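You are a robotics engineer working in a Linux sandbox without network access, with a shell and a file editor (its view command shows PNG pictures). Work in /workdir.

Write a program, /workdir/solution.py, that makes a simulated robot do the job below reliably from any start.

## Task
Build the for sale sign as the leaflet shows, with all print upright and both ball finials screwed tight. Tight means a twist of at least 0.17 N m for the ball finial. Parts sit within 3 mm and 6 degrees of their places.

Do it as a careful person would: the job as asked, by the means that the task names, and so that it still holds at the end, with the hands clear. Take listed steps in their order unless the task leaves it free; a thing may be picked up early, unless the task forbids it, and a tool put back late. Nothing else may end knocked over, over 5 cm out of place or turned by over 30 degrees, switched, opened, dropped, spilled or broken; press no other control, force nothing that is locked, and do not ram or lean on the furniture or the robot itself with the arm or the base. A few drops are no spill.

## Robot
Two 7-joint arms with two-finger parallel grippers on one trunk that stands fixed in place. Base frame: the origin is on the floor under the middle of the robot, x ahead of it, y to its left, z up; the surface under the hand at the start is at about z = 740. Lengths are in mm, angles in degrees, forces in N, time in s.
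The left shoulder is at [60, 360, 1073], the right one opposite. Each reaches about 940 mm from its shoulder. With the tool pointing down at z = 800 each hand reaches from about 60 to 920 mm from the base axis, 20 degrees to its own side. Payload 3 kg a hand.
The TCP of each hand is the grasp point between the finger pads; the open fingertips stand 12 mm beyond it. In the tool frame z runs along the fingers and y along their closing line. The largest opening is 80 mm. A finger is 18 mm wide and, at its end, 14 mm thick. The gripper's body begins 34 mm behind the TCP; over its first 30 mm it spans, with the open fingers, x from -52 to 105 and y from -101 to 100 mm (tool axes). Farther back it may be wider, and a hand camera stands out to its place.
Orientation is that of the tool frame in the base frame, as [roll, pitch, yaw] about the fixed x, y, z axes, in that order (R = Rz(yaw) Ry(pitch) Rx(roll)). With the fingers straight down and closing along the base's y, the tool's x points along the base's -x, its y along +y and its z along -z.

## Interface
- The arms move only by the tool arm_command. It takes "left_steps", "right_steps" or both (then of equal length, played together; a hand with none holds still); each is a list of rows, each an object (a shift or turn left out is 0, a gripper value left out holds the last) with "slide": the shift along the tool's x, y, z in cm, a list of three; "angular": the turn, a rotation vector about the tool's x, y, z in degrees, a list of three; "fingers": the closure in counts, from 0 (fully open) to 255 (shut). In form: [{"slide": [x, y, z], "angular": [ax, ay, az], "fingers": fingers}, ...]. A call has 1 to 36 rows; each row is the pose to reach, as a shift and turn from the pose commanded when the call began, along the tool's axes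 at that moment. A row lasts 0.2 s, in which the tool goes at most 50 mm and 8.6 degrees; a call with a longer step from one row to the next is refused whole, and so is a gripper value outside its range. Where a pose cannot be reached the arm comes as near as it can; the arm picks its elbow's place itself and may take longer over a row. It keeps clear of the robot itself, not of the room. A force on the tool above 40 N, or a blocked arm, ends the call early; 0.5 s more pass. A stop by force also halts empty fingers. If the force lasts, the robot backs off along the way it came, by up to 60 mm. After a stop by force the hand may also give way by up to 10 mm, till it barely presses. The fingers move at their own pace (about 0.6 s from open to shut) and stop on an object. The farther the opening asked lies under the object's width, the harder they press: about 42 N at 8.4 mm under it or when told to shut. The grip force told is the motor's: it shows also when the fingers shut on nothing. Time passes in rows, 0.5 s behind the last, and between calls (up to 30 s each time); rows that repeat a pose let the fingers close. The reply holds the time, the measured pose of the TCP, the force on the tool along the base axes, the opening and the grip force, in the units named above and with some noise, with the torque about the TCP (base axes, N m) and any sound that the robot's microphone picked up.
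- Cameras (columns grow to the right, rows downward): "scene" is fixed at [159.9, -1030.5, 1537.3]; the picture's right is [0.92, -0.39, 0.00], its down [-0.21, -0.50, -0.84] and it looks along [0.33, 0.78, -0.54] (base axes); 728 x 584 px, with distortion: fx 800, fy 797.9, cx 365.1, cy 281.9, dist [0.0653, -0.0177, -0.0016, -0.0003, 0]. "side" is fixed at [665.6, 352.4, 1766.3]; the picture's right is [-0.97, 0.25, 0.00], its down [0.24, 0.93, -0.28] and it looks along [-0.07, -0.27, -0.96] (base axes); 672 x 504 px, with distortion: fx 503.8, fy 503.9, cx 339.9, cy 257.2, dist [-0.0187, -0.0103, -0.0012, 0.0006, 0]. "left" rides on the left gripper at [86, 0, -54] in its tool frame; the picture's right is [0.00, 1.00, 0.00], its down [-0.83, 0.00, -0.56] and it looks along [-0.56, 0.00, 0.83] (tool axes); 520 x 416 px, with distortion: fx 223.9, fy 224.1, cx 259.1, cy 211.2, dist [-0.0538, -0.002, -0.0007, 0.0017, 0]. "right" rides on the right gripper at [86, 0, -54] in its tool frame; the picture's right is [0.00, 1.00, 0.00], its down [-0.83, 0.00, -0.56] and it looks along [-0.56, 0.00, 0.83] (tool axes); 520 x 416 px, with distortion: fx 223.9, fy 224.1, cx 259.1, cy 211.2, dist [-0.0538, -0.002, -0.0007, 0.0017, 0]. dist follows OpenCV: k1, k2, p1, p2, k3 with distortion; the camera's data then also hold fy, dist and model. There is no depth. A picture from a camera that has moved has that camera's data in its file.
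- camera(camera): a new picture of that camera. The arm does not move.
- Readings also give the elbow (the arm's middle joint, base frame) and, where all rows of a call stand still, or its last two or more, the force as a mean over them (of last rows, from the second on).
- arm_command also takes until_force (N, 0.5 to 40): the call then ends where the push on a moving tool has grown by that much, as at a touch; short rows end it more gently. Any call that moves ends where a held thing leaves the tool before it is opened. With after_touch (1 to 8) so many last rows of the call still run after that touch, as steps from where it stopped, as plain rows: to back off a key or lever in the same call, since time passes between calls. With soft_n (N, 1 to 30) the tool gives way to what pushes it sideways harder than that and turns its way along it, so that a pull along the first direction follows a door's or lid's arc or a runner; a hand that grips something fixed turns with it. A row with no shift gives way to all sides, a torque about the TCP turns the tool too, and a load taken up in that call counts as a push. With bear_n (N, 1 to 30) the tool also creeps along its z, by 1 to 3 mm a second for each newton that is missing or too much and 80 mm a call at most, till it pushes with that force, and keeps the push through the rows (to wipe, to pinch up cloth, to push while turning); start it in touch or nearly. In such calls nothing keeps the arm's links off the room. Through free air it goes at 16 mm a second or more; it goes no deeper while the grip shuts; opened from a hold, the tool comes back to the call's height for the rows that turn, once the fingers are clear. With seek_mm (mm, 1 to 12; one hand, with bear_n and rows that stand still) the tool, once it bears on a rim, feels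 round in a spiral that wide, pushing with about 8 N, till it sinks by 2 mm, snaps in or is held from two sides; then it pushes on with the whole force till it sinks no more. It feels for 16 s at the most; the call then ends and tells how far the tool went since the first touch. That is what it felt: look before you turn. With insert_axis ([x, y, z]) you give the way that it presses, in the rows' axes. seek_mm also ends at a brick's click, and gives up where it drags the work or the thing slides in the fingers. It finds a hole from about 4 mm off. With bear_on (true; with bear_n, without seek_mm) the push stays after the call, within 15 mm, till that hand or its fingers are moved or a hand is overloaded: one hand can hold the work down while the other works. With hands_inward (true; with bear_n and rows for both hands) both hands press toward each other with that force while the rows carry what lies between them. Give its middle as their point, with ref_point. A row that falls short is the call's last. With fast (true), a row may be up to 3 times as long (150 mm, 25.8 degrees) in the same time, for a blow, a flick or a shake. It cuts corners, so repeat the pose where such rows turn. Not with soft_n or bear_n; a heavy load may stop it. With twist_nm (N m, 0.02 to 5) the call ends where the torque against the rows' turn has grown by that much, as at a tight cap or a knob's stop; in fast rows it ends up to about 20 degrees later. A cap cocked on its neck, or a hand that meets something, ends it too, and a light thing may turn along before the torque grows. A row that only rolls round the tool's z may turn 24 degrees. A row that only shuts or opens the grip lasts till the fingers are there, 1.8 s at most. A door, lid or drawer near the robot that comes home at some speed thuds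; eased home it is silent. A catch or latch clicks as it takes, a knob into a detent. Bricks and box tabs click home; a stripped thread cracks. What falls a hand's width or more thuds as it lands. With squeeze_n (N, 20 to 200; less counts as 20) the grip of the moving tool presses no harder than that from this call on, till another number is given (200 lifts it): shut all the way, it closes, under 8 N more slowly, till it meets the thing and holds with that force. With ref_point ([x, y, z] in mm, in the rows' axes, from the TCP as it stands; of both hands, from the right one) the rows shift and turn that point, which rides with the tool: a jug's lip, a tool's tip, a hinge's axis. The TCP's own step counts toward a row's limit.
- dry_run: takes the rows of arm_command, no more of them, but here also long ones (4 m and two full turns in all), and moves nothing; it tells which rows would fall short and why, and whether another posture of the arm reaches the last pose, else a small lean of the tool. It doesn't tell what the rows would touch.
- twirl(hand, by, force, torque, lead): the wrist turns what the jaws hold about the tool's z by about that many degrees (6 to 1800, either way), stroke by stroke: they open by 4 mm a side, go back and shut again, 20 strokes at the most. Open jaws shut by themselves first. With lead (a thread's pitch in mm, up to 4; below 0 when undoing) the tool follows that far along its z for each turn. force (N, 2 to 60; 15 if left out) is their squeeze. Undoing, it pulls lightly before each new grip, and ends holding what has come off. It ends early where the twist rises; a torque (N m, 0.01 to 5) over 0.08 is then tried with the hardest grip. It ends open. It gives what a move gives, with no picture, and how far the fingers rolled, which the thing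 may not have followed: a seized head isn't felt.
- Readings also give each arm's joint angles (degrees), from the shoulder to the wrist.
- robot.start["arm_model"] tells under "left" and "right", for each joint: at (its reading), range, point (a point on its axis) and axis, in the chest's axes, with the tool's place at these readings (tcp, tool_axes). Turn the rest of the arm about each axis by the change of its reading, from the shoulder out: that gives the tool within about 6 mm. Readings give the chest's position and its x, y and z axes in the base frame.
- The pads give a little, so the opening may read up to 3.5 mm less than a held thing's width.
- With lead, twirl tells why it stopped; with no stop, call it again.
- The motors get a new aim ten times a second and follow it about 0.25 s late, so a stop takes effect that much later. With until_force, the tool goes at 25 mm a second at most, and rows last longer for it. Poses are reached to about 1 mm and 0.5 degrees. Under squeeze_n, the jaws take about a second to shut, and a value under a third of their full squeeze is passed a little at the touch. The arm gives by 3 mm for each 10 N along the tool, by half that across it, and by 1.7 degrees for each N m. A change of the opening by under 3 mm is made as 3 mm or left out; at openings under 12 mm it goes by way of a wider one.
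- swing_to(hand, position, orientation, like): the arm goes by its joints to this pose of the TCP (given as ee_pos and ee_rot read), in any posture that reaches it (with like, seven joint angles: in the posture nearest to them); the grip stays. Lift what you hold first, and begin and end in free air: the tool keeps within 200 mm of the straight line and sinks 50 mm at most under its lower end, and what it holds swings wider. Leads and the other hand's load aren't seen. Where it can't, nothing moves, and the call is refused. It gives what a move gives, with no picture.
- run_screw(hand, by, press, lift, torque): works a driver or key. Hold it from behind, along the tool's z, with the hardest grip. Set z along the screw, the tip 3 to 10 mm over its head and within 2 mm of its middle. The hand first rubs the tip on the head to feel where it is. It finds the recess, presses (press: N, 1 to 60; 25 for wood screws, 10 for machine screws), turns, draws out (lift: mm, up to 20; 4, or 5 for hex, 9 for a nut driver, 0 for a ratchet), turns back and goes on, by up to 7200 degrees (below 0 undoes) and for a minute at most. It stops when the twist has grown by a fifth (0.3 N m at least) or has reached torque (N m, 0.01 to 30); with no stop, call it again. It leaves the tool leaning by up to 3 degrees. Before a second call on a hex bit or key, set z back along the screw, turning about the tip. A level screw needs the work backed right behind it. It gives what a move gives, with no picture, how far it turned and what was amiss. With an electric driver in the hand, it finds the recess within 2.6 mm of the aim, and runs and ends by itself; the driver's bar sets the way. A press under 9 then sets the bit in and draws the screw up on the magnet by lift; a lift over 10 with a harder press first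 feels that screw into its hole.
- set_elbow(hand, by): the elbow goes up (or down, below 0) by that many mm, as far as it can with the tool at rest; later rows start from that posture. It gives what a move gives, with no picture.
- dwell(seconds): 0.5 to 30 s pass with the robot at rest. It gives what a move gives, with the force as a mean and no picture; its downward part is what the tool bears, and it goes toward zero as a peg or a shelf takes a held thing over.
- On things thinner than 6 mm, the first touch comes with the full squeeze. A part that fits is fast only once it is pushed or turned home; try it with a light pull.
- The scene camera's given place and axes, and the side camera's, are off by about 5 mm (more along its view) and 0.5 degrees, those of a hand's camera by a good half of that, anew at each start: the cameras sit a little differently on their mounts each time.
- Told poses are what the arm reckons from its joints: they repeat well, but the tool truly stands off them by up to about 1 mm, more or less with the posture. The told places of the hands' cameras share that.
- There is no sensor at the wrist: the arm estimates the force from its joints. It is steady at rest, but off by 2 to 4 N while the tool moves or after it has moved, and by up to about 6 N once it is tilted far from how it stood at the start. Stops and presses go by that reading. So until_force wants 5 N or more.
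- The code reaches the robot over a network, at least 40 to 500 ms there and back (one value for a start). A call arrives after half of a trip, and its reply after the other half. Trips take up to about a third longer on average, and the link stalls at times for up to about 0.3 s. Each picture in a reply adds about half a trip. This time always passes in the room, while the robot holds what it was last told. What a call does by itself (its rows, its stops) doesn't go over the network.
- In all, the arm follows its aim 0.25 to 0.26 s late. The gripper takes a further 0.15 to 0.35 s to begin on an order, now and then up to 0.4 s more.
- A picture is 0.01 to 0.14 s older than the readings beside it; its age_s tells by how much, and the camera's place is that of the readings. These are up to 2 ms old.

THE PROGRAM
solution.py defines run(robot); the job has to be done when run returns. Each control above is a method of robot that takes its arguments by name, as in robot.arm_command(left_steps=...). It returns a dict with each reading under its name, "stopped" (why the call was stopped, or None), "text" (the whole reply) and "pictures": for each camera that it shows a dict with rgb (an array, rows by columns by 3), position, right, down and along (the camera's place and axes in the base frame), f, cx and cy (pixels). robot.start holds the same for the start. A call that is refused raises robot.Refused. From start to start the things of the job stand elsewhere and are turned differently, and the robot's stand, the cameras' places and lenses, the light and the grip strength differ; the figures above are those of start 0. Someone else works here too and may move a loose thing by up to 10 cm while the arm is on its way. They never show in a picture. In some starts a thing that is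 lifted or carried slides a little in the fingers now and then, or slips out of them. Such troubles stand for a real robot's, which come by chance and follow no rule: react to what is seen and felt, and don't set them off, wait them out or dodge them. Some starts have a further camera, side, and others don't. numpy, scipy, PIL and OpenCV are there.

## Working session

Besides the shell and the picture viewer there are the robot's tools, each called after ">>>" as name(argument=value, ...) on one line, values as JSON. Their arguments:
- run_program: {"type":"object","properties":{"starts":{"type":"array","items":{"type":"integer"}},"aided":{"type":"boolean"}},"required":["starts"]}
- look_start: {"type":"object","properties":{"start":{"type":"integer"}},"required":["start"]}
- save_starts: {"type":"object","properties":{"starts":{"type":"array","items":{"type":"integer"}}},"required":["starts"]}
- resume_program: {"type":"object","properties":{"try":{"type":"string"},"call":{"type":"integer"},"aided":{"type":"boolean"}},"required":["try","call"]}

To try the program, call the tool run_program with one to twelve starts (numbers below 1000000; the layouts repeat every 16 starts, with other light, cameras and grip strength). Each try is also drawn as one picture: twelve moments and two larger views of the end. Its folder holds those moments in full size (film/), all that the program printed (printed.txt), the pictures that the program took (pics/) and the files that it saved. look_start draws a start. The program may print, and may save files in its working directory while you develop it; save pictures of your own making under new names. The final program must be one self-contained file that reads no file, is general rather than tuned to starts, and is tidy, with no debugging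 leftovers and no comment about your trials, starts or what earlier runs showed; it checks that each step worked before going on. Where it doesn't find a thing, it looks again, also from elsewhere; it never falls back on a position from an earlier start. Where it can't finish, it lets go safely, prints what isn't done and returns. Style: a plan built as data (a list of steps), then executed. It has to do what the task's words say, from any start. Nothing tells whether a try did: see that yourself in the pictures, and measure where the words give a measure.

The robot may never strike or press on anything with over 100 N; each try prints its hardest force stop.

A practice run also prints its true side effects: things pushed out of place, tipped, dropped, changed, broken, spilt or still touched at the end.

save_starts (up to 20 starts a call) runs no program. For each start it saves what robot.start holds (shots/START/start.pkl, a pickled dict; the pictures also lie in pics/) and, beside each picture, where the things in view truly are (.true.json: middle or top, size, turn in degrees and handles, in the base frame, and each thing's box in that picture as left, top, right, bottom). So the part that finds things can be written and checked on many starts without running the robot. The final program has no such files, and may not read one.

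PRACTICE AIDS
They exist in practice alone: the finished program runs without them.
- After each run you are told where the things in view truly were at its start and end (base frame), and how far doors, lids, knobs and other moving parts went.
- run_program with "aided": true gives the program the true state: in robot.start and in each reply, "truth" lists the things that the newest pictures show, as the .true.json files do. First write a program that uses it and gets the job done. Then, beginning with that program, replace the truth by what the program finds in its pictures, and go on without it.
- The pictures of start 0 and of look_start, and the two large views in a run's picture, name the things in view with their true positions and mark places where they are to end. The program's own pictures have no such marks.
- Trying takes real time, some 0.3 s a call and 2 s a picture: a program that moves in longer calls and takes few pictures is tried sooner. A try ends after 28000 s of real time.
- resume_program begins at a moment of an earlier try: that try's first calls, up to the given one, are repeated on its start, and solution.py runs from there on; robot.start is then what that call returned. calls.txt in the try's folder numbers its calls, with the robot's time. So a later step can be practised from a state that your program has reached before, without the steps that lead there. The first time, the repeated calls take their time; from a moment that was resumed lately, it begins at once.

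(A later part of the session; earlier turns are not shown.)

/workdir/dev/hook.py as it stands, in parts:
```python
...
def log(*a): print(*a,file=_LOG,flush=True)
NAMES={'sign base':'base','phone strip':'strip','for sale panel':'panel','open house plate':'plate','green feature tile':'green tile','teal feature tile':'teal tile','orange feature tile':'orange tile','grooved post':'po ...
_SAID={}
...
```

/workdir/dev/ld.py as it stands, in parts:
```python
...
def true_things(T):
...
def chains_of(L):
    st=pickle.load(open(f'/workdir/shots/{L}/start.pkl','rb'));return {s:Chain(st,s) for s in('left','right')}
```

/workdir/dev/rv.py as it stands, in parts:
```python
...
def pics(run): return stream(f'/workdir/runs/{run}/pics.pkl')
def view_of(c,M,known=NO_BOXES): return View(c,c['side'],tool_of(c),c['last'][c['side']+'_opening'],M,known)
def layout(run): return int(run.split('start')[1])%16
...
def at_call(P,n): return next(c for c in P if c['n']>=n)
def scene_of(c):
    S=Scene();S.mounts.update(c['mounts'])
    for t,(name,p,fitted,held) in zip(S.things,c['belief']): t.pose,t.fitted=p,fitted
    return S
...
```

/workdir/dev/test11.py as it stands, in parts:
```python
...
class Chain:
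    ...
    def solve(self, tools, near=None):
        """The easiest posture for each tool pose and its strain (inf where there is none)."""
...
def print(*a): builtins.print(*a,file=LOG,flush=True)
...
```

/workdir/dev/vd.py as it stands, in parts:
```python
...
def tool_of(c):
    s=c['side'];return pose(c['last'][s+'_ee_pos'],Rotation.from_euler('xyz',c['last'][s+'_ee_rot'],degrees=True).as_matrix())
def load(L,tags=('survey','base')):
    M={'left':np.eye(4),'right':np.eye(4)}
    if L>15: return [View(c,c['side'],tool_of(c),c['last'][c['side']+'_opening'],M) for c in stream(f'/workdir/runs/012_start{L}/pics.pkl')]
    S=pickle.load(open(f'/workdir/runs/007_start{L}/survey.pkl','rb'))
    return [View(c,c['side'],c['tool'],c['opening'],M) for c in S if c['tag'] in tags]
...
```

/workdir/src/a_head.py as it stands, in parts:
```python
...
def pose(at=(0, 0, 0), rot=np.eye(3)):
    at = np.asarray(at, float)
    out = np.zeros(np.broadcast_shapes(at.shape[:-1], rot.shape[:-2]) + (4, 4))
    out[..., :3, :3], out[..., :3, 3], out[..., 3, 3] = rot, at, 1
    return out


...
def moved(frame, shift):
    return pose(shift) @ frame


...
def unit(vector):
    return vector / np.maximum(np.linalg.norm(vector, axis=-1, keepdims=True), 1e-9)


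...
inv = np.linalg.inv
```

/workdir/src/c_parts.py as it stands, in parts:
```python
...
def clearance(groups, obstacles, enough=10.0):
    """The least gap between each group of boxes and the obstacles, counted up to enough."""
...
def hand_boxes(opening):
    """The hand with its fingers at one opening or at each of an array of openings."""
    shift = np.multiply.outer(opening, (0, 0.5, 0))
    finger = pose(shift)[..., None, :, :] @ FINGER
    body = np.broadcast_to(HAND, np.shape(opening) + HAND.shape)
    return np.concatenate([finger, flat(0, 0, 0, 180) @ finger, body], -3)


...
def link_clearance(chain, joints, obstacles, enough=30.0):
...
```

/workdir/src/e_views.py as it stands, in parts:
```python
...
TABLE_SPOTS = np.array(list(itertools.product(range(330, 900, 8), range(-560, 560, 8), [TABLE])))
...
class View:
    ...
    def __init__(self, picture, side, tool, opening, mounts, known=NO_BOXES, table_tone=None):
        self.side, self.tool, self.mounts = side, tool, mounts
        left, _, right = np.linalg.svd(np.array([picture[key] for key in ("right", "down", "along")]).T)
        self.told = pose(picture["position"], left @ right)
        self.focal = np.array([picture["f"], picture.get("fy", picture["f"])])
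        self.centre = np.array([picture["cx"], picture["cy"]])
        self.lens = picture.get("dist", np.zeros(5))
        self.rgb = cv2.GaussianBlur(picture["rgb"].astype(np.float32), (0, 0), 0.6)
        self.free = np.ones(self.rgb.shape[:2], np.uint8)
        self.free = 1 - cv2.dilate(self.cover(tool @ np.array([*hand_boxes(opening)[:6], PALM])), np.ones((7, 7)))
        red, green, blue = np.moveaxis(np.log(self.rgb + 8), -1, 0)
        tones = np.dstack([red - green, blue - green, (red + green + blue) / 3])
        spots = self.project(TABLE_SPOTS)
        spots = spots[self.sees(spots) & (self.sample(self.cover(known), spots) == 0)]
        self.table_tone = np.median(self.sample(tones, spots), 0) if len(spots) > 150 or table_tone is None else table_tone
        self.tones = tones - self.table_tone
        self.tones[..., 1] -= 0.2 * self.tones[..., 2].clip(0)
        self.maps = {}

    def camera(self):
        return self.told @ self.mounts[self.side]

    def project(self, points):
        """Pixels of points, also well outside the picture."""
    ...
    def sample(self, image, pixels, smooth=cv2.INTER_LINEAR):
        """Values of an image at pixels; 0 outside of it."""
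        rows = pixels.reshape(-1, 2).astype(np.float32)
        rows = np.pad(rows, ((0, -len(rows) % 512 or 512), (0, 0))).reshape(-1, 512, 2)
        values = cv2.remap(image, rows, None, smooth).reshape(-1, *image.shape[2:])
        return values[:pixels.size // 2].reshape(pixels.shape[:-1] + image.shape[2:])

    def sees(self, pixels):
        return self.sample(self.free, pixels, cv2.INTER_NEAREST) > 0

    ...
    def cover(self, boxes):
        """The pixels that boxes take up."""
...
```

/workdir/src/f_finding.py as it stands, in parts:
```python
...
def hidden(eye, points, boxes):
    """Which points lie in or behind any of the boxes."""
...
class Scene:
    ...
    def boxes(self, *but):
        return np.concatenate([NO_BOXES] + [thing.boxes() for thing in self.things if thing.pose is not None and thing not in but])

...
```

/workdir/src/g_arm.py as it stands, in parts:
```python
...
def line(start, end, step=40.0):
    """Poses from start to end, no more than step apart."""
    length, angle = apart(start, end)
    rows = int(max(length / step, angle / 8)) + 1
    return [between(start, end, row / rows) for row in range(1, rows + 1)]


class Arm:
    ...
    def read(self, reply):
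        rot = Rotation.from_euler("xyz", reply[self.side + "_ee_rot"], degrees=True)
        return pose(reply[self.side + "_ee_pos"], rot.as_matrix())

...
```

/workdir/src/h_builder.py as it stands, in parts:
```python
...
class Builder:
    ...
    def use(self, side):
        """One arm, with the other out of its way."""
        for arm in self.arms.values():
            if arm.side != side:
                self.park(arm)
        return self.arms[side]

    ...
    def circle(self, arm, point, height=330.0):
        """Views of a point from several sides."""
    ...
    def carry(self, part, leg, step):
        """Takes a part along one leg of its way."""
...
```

```bash
cd /workdir; n=$(grep -n "LEG orange" runs/014_start60/log.txt | head -1 | cut -d: -f1); tail -n +$n runs/014_start60/log.txt | head -42 | grep -Ev "camera (left|right)$" | sed -e 's/arm_c //' -e "s/{'until_force': \([0-9]*\)}/u\1/" -e 's/stopped in row \([0-9]*\) ([a-z]* hand)/@\1/' -e 's/  */ /g' | cut -c1-260 | tail -28
```

```text
 #327 camera left HELD orange tile tool[ 1.4 -0.2 -0.1] dz 0.1 dtilt -0 dyaw 0.0
 #328 981s swing l n0 [687.0, 38.0, 1100.5] F [-0.4, 0.7, -1.3] o 41.3 
 #329 camera left HELD orange tile tool[ 1.5 0.5 -0.4] dz 0.4 dtilt 1 dyaw 0.6
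 base [-0.3 0.7] 0.06 s 0.42 0.94
 #330 982s l n3 [686.8, 37.9, 999.2] F [0.3, -0.2, 1.2] o 41.3 
 #331 984s l n5 [687.2, 38.3, 834.2] F [-1.2, 0.0, 0.2] o 41.3 
 #332 camera left HELD orange tile tool[1.3 0.2 0.3] dz -0.3 dtilt 1 dyaw -0.4
 base [ 0.3 -0.5] -0.06 s 0.47 0.85
 #333 986s l n3 [687.4, 37.9, 812.8] F [-0.9, -1.4, -0.1] o 41.3 
 #334 987s l n4 [687.5, 37.9, 812.7] F [0.4, -0.3, 0.3] o 41.3 u6 @2: TOUCH
 left 15.8 of 12 slide 0.0 [0.2 0.4]
 #335 1004s l n2 [691.1, 37.7, 812.7] F [-0.3, 1.5, 6.8] o 41.3 {'bear_n': 8, 'seek_mm': 3} the left tool went since the first touch: [3.3, 0.0, 0.1]
 #336 1005s l n4 [690.6, 37.1, 812.4] F [-0.8, -0.8, 0.6] o 41.3 u6 @2: TOUCH
 left 15.5 of 12 slide 0.0 [ 3.3 -0.4]
 #337 1022s l n2 [693.3, 36.9, 812.2] F [-0.5, 1.1, 7.5] o 41.3 {'bear_n': 8, 'seek_mm': 3} the left tool went since the first touch: [3.0, 0.1, 0.0]
 #338 1023s l n4 [693.3, 36.4, 812.2] F [0.1, -0.4, 0.6] o 41.3 u6 @2: TOUCH
 left 15.3 of 12 slide 0.0 [ 6. -1.1]
 #339 1040s l n2 [692.8, 33.5, 812.4] F [1.1, 0.8, 7.8] o 41.3 {'bear_n': 8, 'seek_mm': 3} the left tool went since the first touch: [-0.2, -2.9, 0.0]
 #340 1041s l n4 [691.9, 32.8, 812.1] F [-0.6, -0.2, 1.0] o 41.3 u6 @2: TOUCH
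 left 15.2 of 12 slide 0.0 [ 4.6 -4.7]
 #341 1059s l n2 [690.3, 29.9, 812.2] F [1.3, -0.2, 7.3] o 41.3 {'bear_n': 8, 'seek_mm': 3} the left tool went since the first touch: [-0.9, -3.1, 0.0]
 #342 1059s l n1 [689.0, 30.6, 814.0] F [-0.7, -1.5, -0.8] o 41.3 
TROUBLE the orange tile does not go in
 #343 1062s l n8 [689.5, 32.5, 1100.2] F [0.3, -1.1, -1.7] o 41.3 
 #344 1063s swing l n0 [687.3, 38.3, 1100.2] F [-0.5, -1.3, 0.7] o 41.3 
 #345 camera left HELD orange tile tool[ 2.6 -0.5 -0.7] dz 0.7 dtilt 1 dyaw 0.1
 base [-0. 0.5] -0.03 s 0.41 0.96
 #346 1064s l n3 [687.1, 37.6, 999.6] F [-0.2, -0.1, 0.5] o 41.3 
```

```bash
cd /workdir; cat > tmp/a.py <<'EOF'
exec(open('/workdir/dev/rv.py').read())
P=pics('014_start60');c=at_call(P,332);S=scene_of(c);T=tool_of(c);print(T.round(2), c['last']['left_joint angles'], c['last']['left_elbow'])
T=moved(T,(0,0,812.7-T[2,3]))
H=T@hand_boxes(41)
for t in S.things:
    g=clearance(H[:,None],t.boxes(),40.0)
    if g.min()<15: print(t.name,t.pose[:3,3],g.round())
ch=chains_of(12)['left'];j=ch.solve(T[None],np.array([c['last']['left_joint angles']]))[0];print(j,link_clearance(ch,j,S.boxes(),60.))
print([(t['name'],t['centre'],t['tilt']) for t in c['truth'] if t['name'][:4] in('ball','open','top ')])
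EOF
python3 tmp/a.py; ls runs/014_start60/film; python3 -c "
import cv2,glob
f=sorted(glob.glob('runs/014_start60/film/*'));cv2.imwrite('tmp/s.png',cv2.imread(f[8]))"
```

```text
[[ -0.3   1.    0.  687.2]
 [  1.    0.3   0.   38.3]
 [  0.    0.   -1.  834.2]
 [  0.    0.    0.    1. ]] [29.7, 44.2, -3.1, 88.8, 2.7, 46.9, -48.9] [304.9, 225.0, 1241.9]
rail [680.6 -46.2 889. ] [40. 40. 40. 40. 40. 40. 40. 33. 13. 40. 40. 40. 20. 31.]
orange tile [687.2  38.7 789.3] [-0.  0. -0. -0. -0. -0.  9. 33. 19. 40. 40. 40. 40. 40.]
[[ 29.6  46.4  -3.   88.5   2.8  45.1 -49. ]] [48.1]
[('open house plate', [686.0, -44.0, 918.0], 5), ('top rail', [681.0, -45.0, 896.0], 0), ('ball finial', [765.0, -23.0, 922.0], 0), ('ball finial', [595.0, -69.0, 922.0], 0)]
00_0s.png
01_39s.png
02_76s.png
03_148s.png
04_190s.png
05_267s.png
06_334s.png
07_529s.png
08_739s.png
09_1086s.png
10_1269s.png
11_1474s.png
```

View /workdir/tmp/s.png

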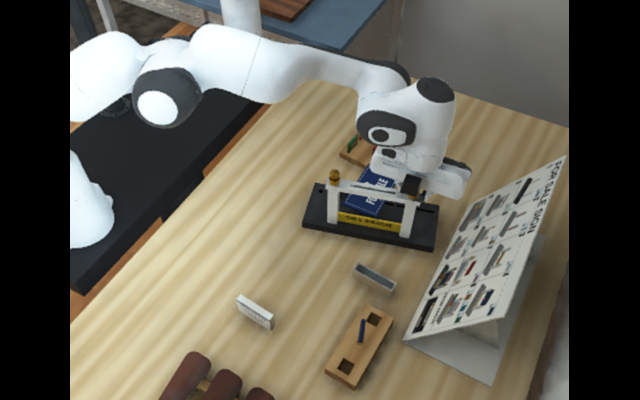

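```bash
cd /workdir; cat > dev/c5.py <<'EOF'
exec(open('/workdir/dev/rv.py').read())
import os
runs=[r for r in sorted(os.listdir('runs')) if r[:3] in('012','013','014')]
D={}
for run in runs:
    P=pics(run)[:12];T=true_things(TRUTH[layout(run)]);M=P[-1].get('mounts') or {'left':np.eye(4),'right':np.eye(4)}
    P2=pics(run);M=P2[-1].get('mounts',M);B=np.concatenate([t.boxes() for t in T]);d={}
    for c in P:
        v=view_of(c,M,B);raw=v.tones.copy();raw[...,1]+=0.2*raw[...,2].clip(0)
        for t in T:
            if t.name not in('post','rail','pack','holder','base'): continue
            m=cv2.erode(v.cover(t.boxes()[:1]),np.ones((5,5)))&(1-cv2.dilate(v.cover(np.concatenate([o.boxes() for o in T if o is not t and o.name!='stand'])),np.ones((5,5))))&v.free
            d.setdefault(t.name,[]).append(raw[m>0][::3])
        sp=TABLE_SPOTS[(TABLE_SPOTS[:,0]>380)&(TABLE_SPOTS[:,0]<760)&(abs(TABLE_SPOTS[:,1])<380)];px=v.project(sp);px=px[v.sees(px)&(v.sample(cv2.dilate(v.cover(B),np.ones((9,9))),px)==0)]
        d.setdefault('table',[]).append(v.sample(raw,px));d.setdefault('tone',[]).append(v.table_tone[None])
    D[run]={k:np.concatenate(x) for k,x in d.items()}
pickle.dump(D,open('tmp/col.pkl','wb'))
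import matplotlib;matplotlib.use('Agg');import matplotlib.pyplot as plt
f,ax=plt.subplots(4,5,figsize=(16,10))
for a,(run,d) in zip(ax.flat,D.items()):
    for k,c in(('table','y'),('base','k'),('holder','c'),('post','r'),('rail','m'),('pack','b')):
        x=d[k][np.random.permutation(len(d[k]))[:1200 if k=='table' else 300]];a.plot(x[:,2],x[:,1]-x[:,0],'.',c=c,ms=1.5)
    a.set_title(run[4:]+str(np.median(d['tone'],0).round(2).tolist()[:2])[:40],fontsize=7);a.set_xlim(-2,1);a.set_ylim(-.2,.7);a.grid()
plt.tight_layout();plt.savefig('tmp/s.png',dpi=85)
EOF
OMP_NUM_THREADS=1 python3 dev/c5.py 2>&1 | tail -3
```

```text
    import matplotlib;matplotlib.use('Agg');import matplotlib.pyplot as plt
    ^^^^^^^^^^^^^^^^^
ModuleNotFoundError: No module named 'matplotlib'
```

```bash
cd /workdir; cat > dev/c6.py <<'EOF'
import pickle,numpy as np,cv2
D=pickle.load(open('tmp/col.pkl','rb'));W,H=300,220;im=np.full((4*H,5*W,3),255,np.uint8)
for i,(run,d) in enumerate(D.items()):
    ox,oy=i%5*W,i//5*H;P=lambda b,c:(int(ox+(b+2)/3*W),int(oy+H-(c+.2)/.9*H))
    for c in(0,.2,.4): cv2.line(im,P(-2,c),P(1,c),(220,220,220))
    for b in(-2,-1,0): cv2.line(im,P(b,-.2),P(b,.7),(220,220,220) if b>-2 else (0,0,0))
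    for k,c in(('table',(0,180,220)),('base',(0,0,0)),('holder',(200,200,0)),('post',(0,0,255)),('rail',(255,0,255)),('pack',(255,0,0))):
        x=d[k][np.random.permutation(len(d[k]))[:2500 if k=='table' else 500]]
        for r in x:
            if -.2<r[1]-r[0]<.7 and -2<r[2]<1: cv2.circle(im,P(r[2],r[1]-r[0]),0,c)
    cv2.putText(im,run[9:]+' %.2f %.2f %.1f'%tuple(np.median(d['tone'],0)),(ox+3,oy+12),0,.4,(0,0,0))
cv2.imwrite('tmp/s.png',im)
EOF
python3 dev/c6.py
```

```text
(no output)
```

View /workdir/tmp/s.png

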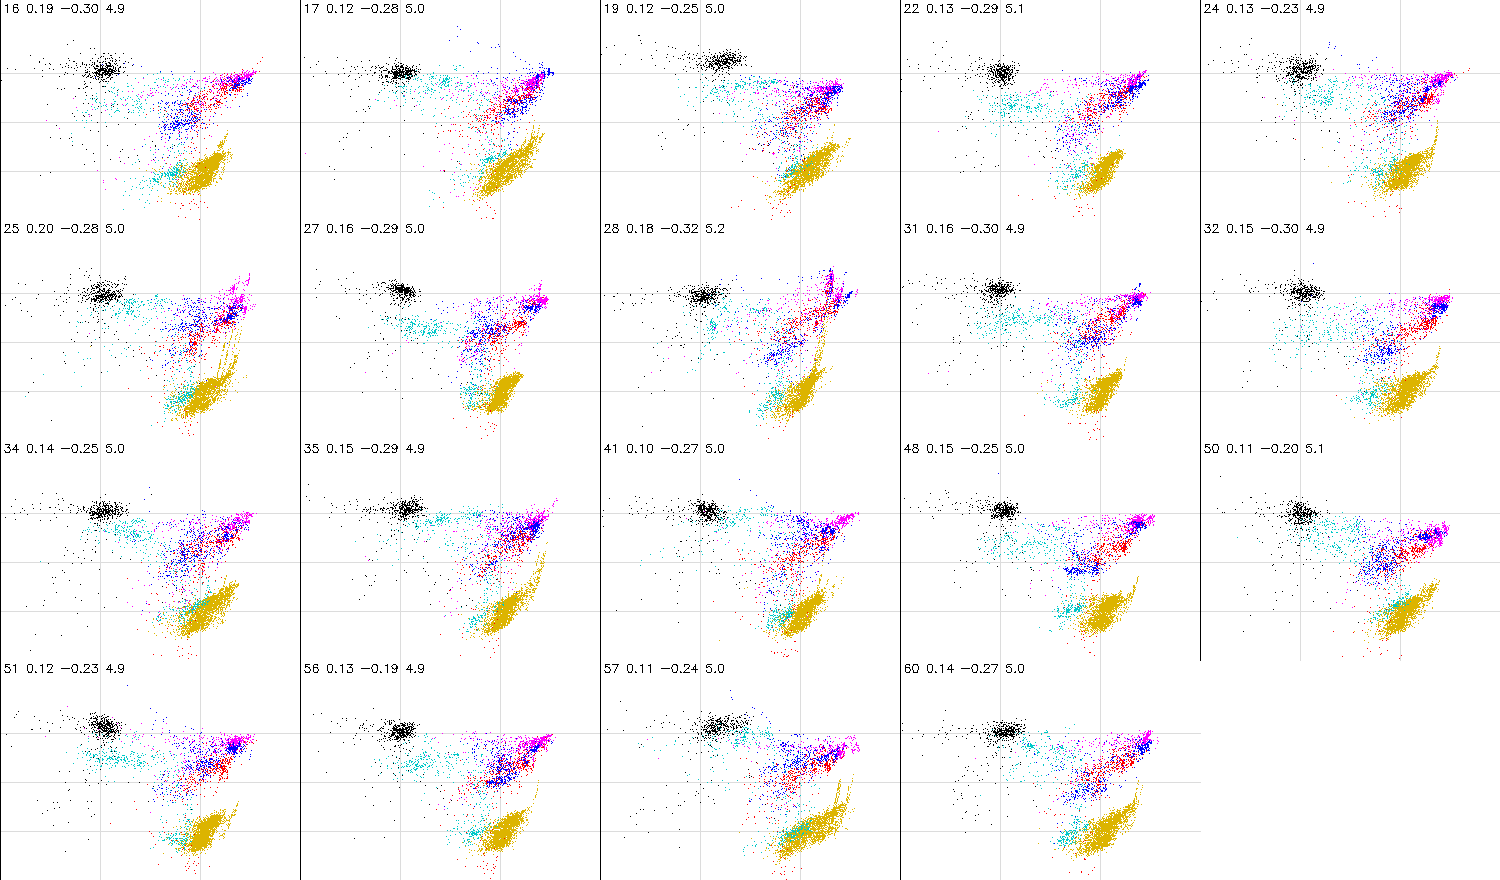

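```bash
cd /workdir; cat > dev/g1.py <<'EOF'
exec(open('/workdir/dev/rv.py').read())
import os
# best rectified faces over all recorded pictures, from the believed poses of things not yet touched or fitted
FACES={'strip':'y','panel':'y','plate':'y','green tile':'y','teal tile':'y','orange tile':'y','pack':'y','post':'xy','rail':'z','holder':'z','pen':'y'}
best={}
for run in [r for r in sorted(os.listdir('runs')) if r[:3]=='014']:
    for c in pics(run)[12:]:
        S=scene_of(c);v=None
        for t,(n,p,f,h) in zip(S.things,c['belief']):
            if n not in FACES or p is None or h: continue
            eye=carry(inv(p),c['position'])-(0,0,t.kind.size[2]/2)
            for ax in FACES[n]:
                k='xyz'.index(ax);q=abs(unit(eye)[k])**1.5/np.linalg.norm(eye)*1000
                L=best.setdefault((n,ax),[])
                if q<1.5 or len(L)>=4 and q<L[-1][0]: continue
                v=v or view_of(c,S.mounts);s=np.sign(eye[k]);sz=t.kind.size
                right={0:np.array([0,s,0]),1:np.array([-s,0,0]),2:np.array([1,0,0])}[k];up=np.array([0,0,1]) if k<2 else np.array([0,1,0])
                w,hh=abs(right@sz),abs(up@sz);U,V=np.meshgrid(np.arange(-w/2-3,w/2+3,.5),np.arange(hh/2+3,-hh/2-3,-.5))
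                pts=carry(p,U[...,None]*right+V[...,None]*up+np.eye(3)[k]*s*sz[k]/2+(0,0,sz[2]/2));px=v.project(pts)
                vis=v.sees(px)&~hidden(v.camera()[:3,3],pts.reshape(-1,3),S.boxes(t)).reshape(U.shape)
                q*=vis.mean()**3
                L.append((q,v.sample(c['rgb'],px),run[9:]+'#%d'%c['n']));L.sort(key=lambda a:-a[0]);del L[4:]
im=np.full((900,1500,3),255,np.uint8);x=y=0;hm=0
for key,L in best.items():
    for q,a,tag in L[:3]:
        if a.shape[0]>200: a=np.rot90(a)
        if x+a.shape[1]>1500: x=0;y+=hm+14;hm=0
        im[y+12:y+12+a.shape[0],x:x+a.shape[1]]=a[...,::-1];cv2.putText(im,f'{key[0][:5]} {key[1]} {q:.1f}',(x,y+10),0,.35,(0,0,0));x+=max(a.shape[1],80)+6;hm=max(hm,a.shape[0])
cv2.imwrite('tmp/s.png',im[:y+hm+14])
EOF
OMP_NUM_THREADS=1 python3 dev/g1.py 2>&1 | tail -3
```

```text
(no output)
```

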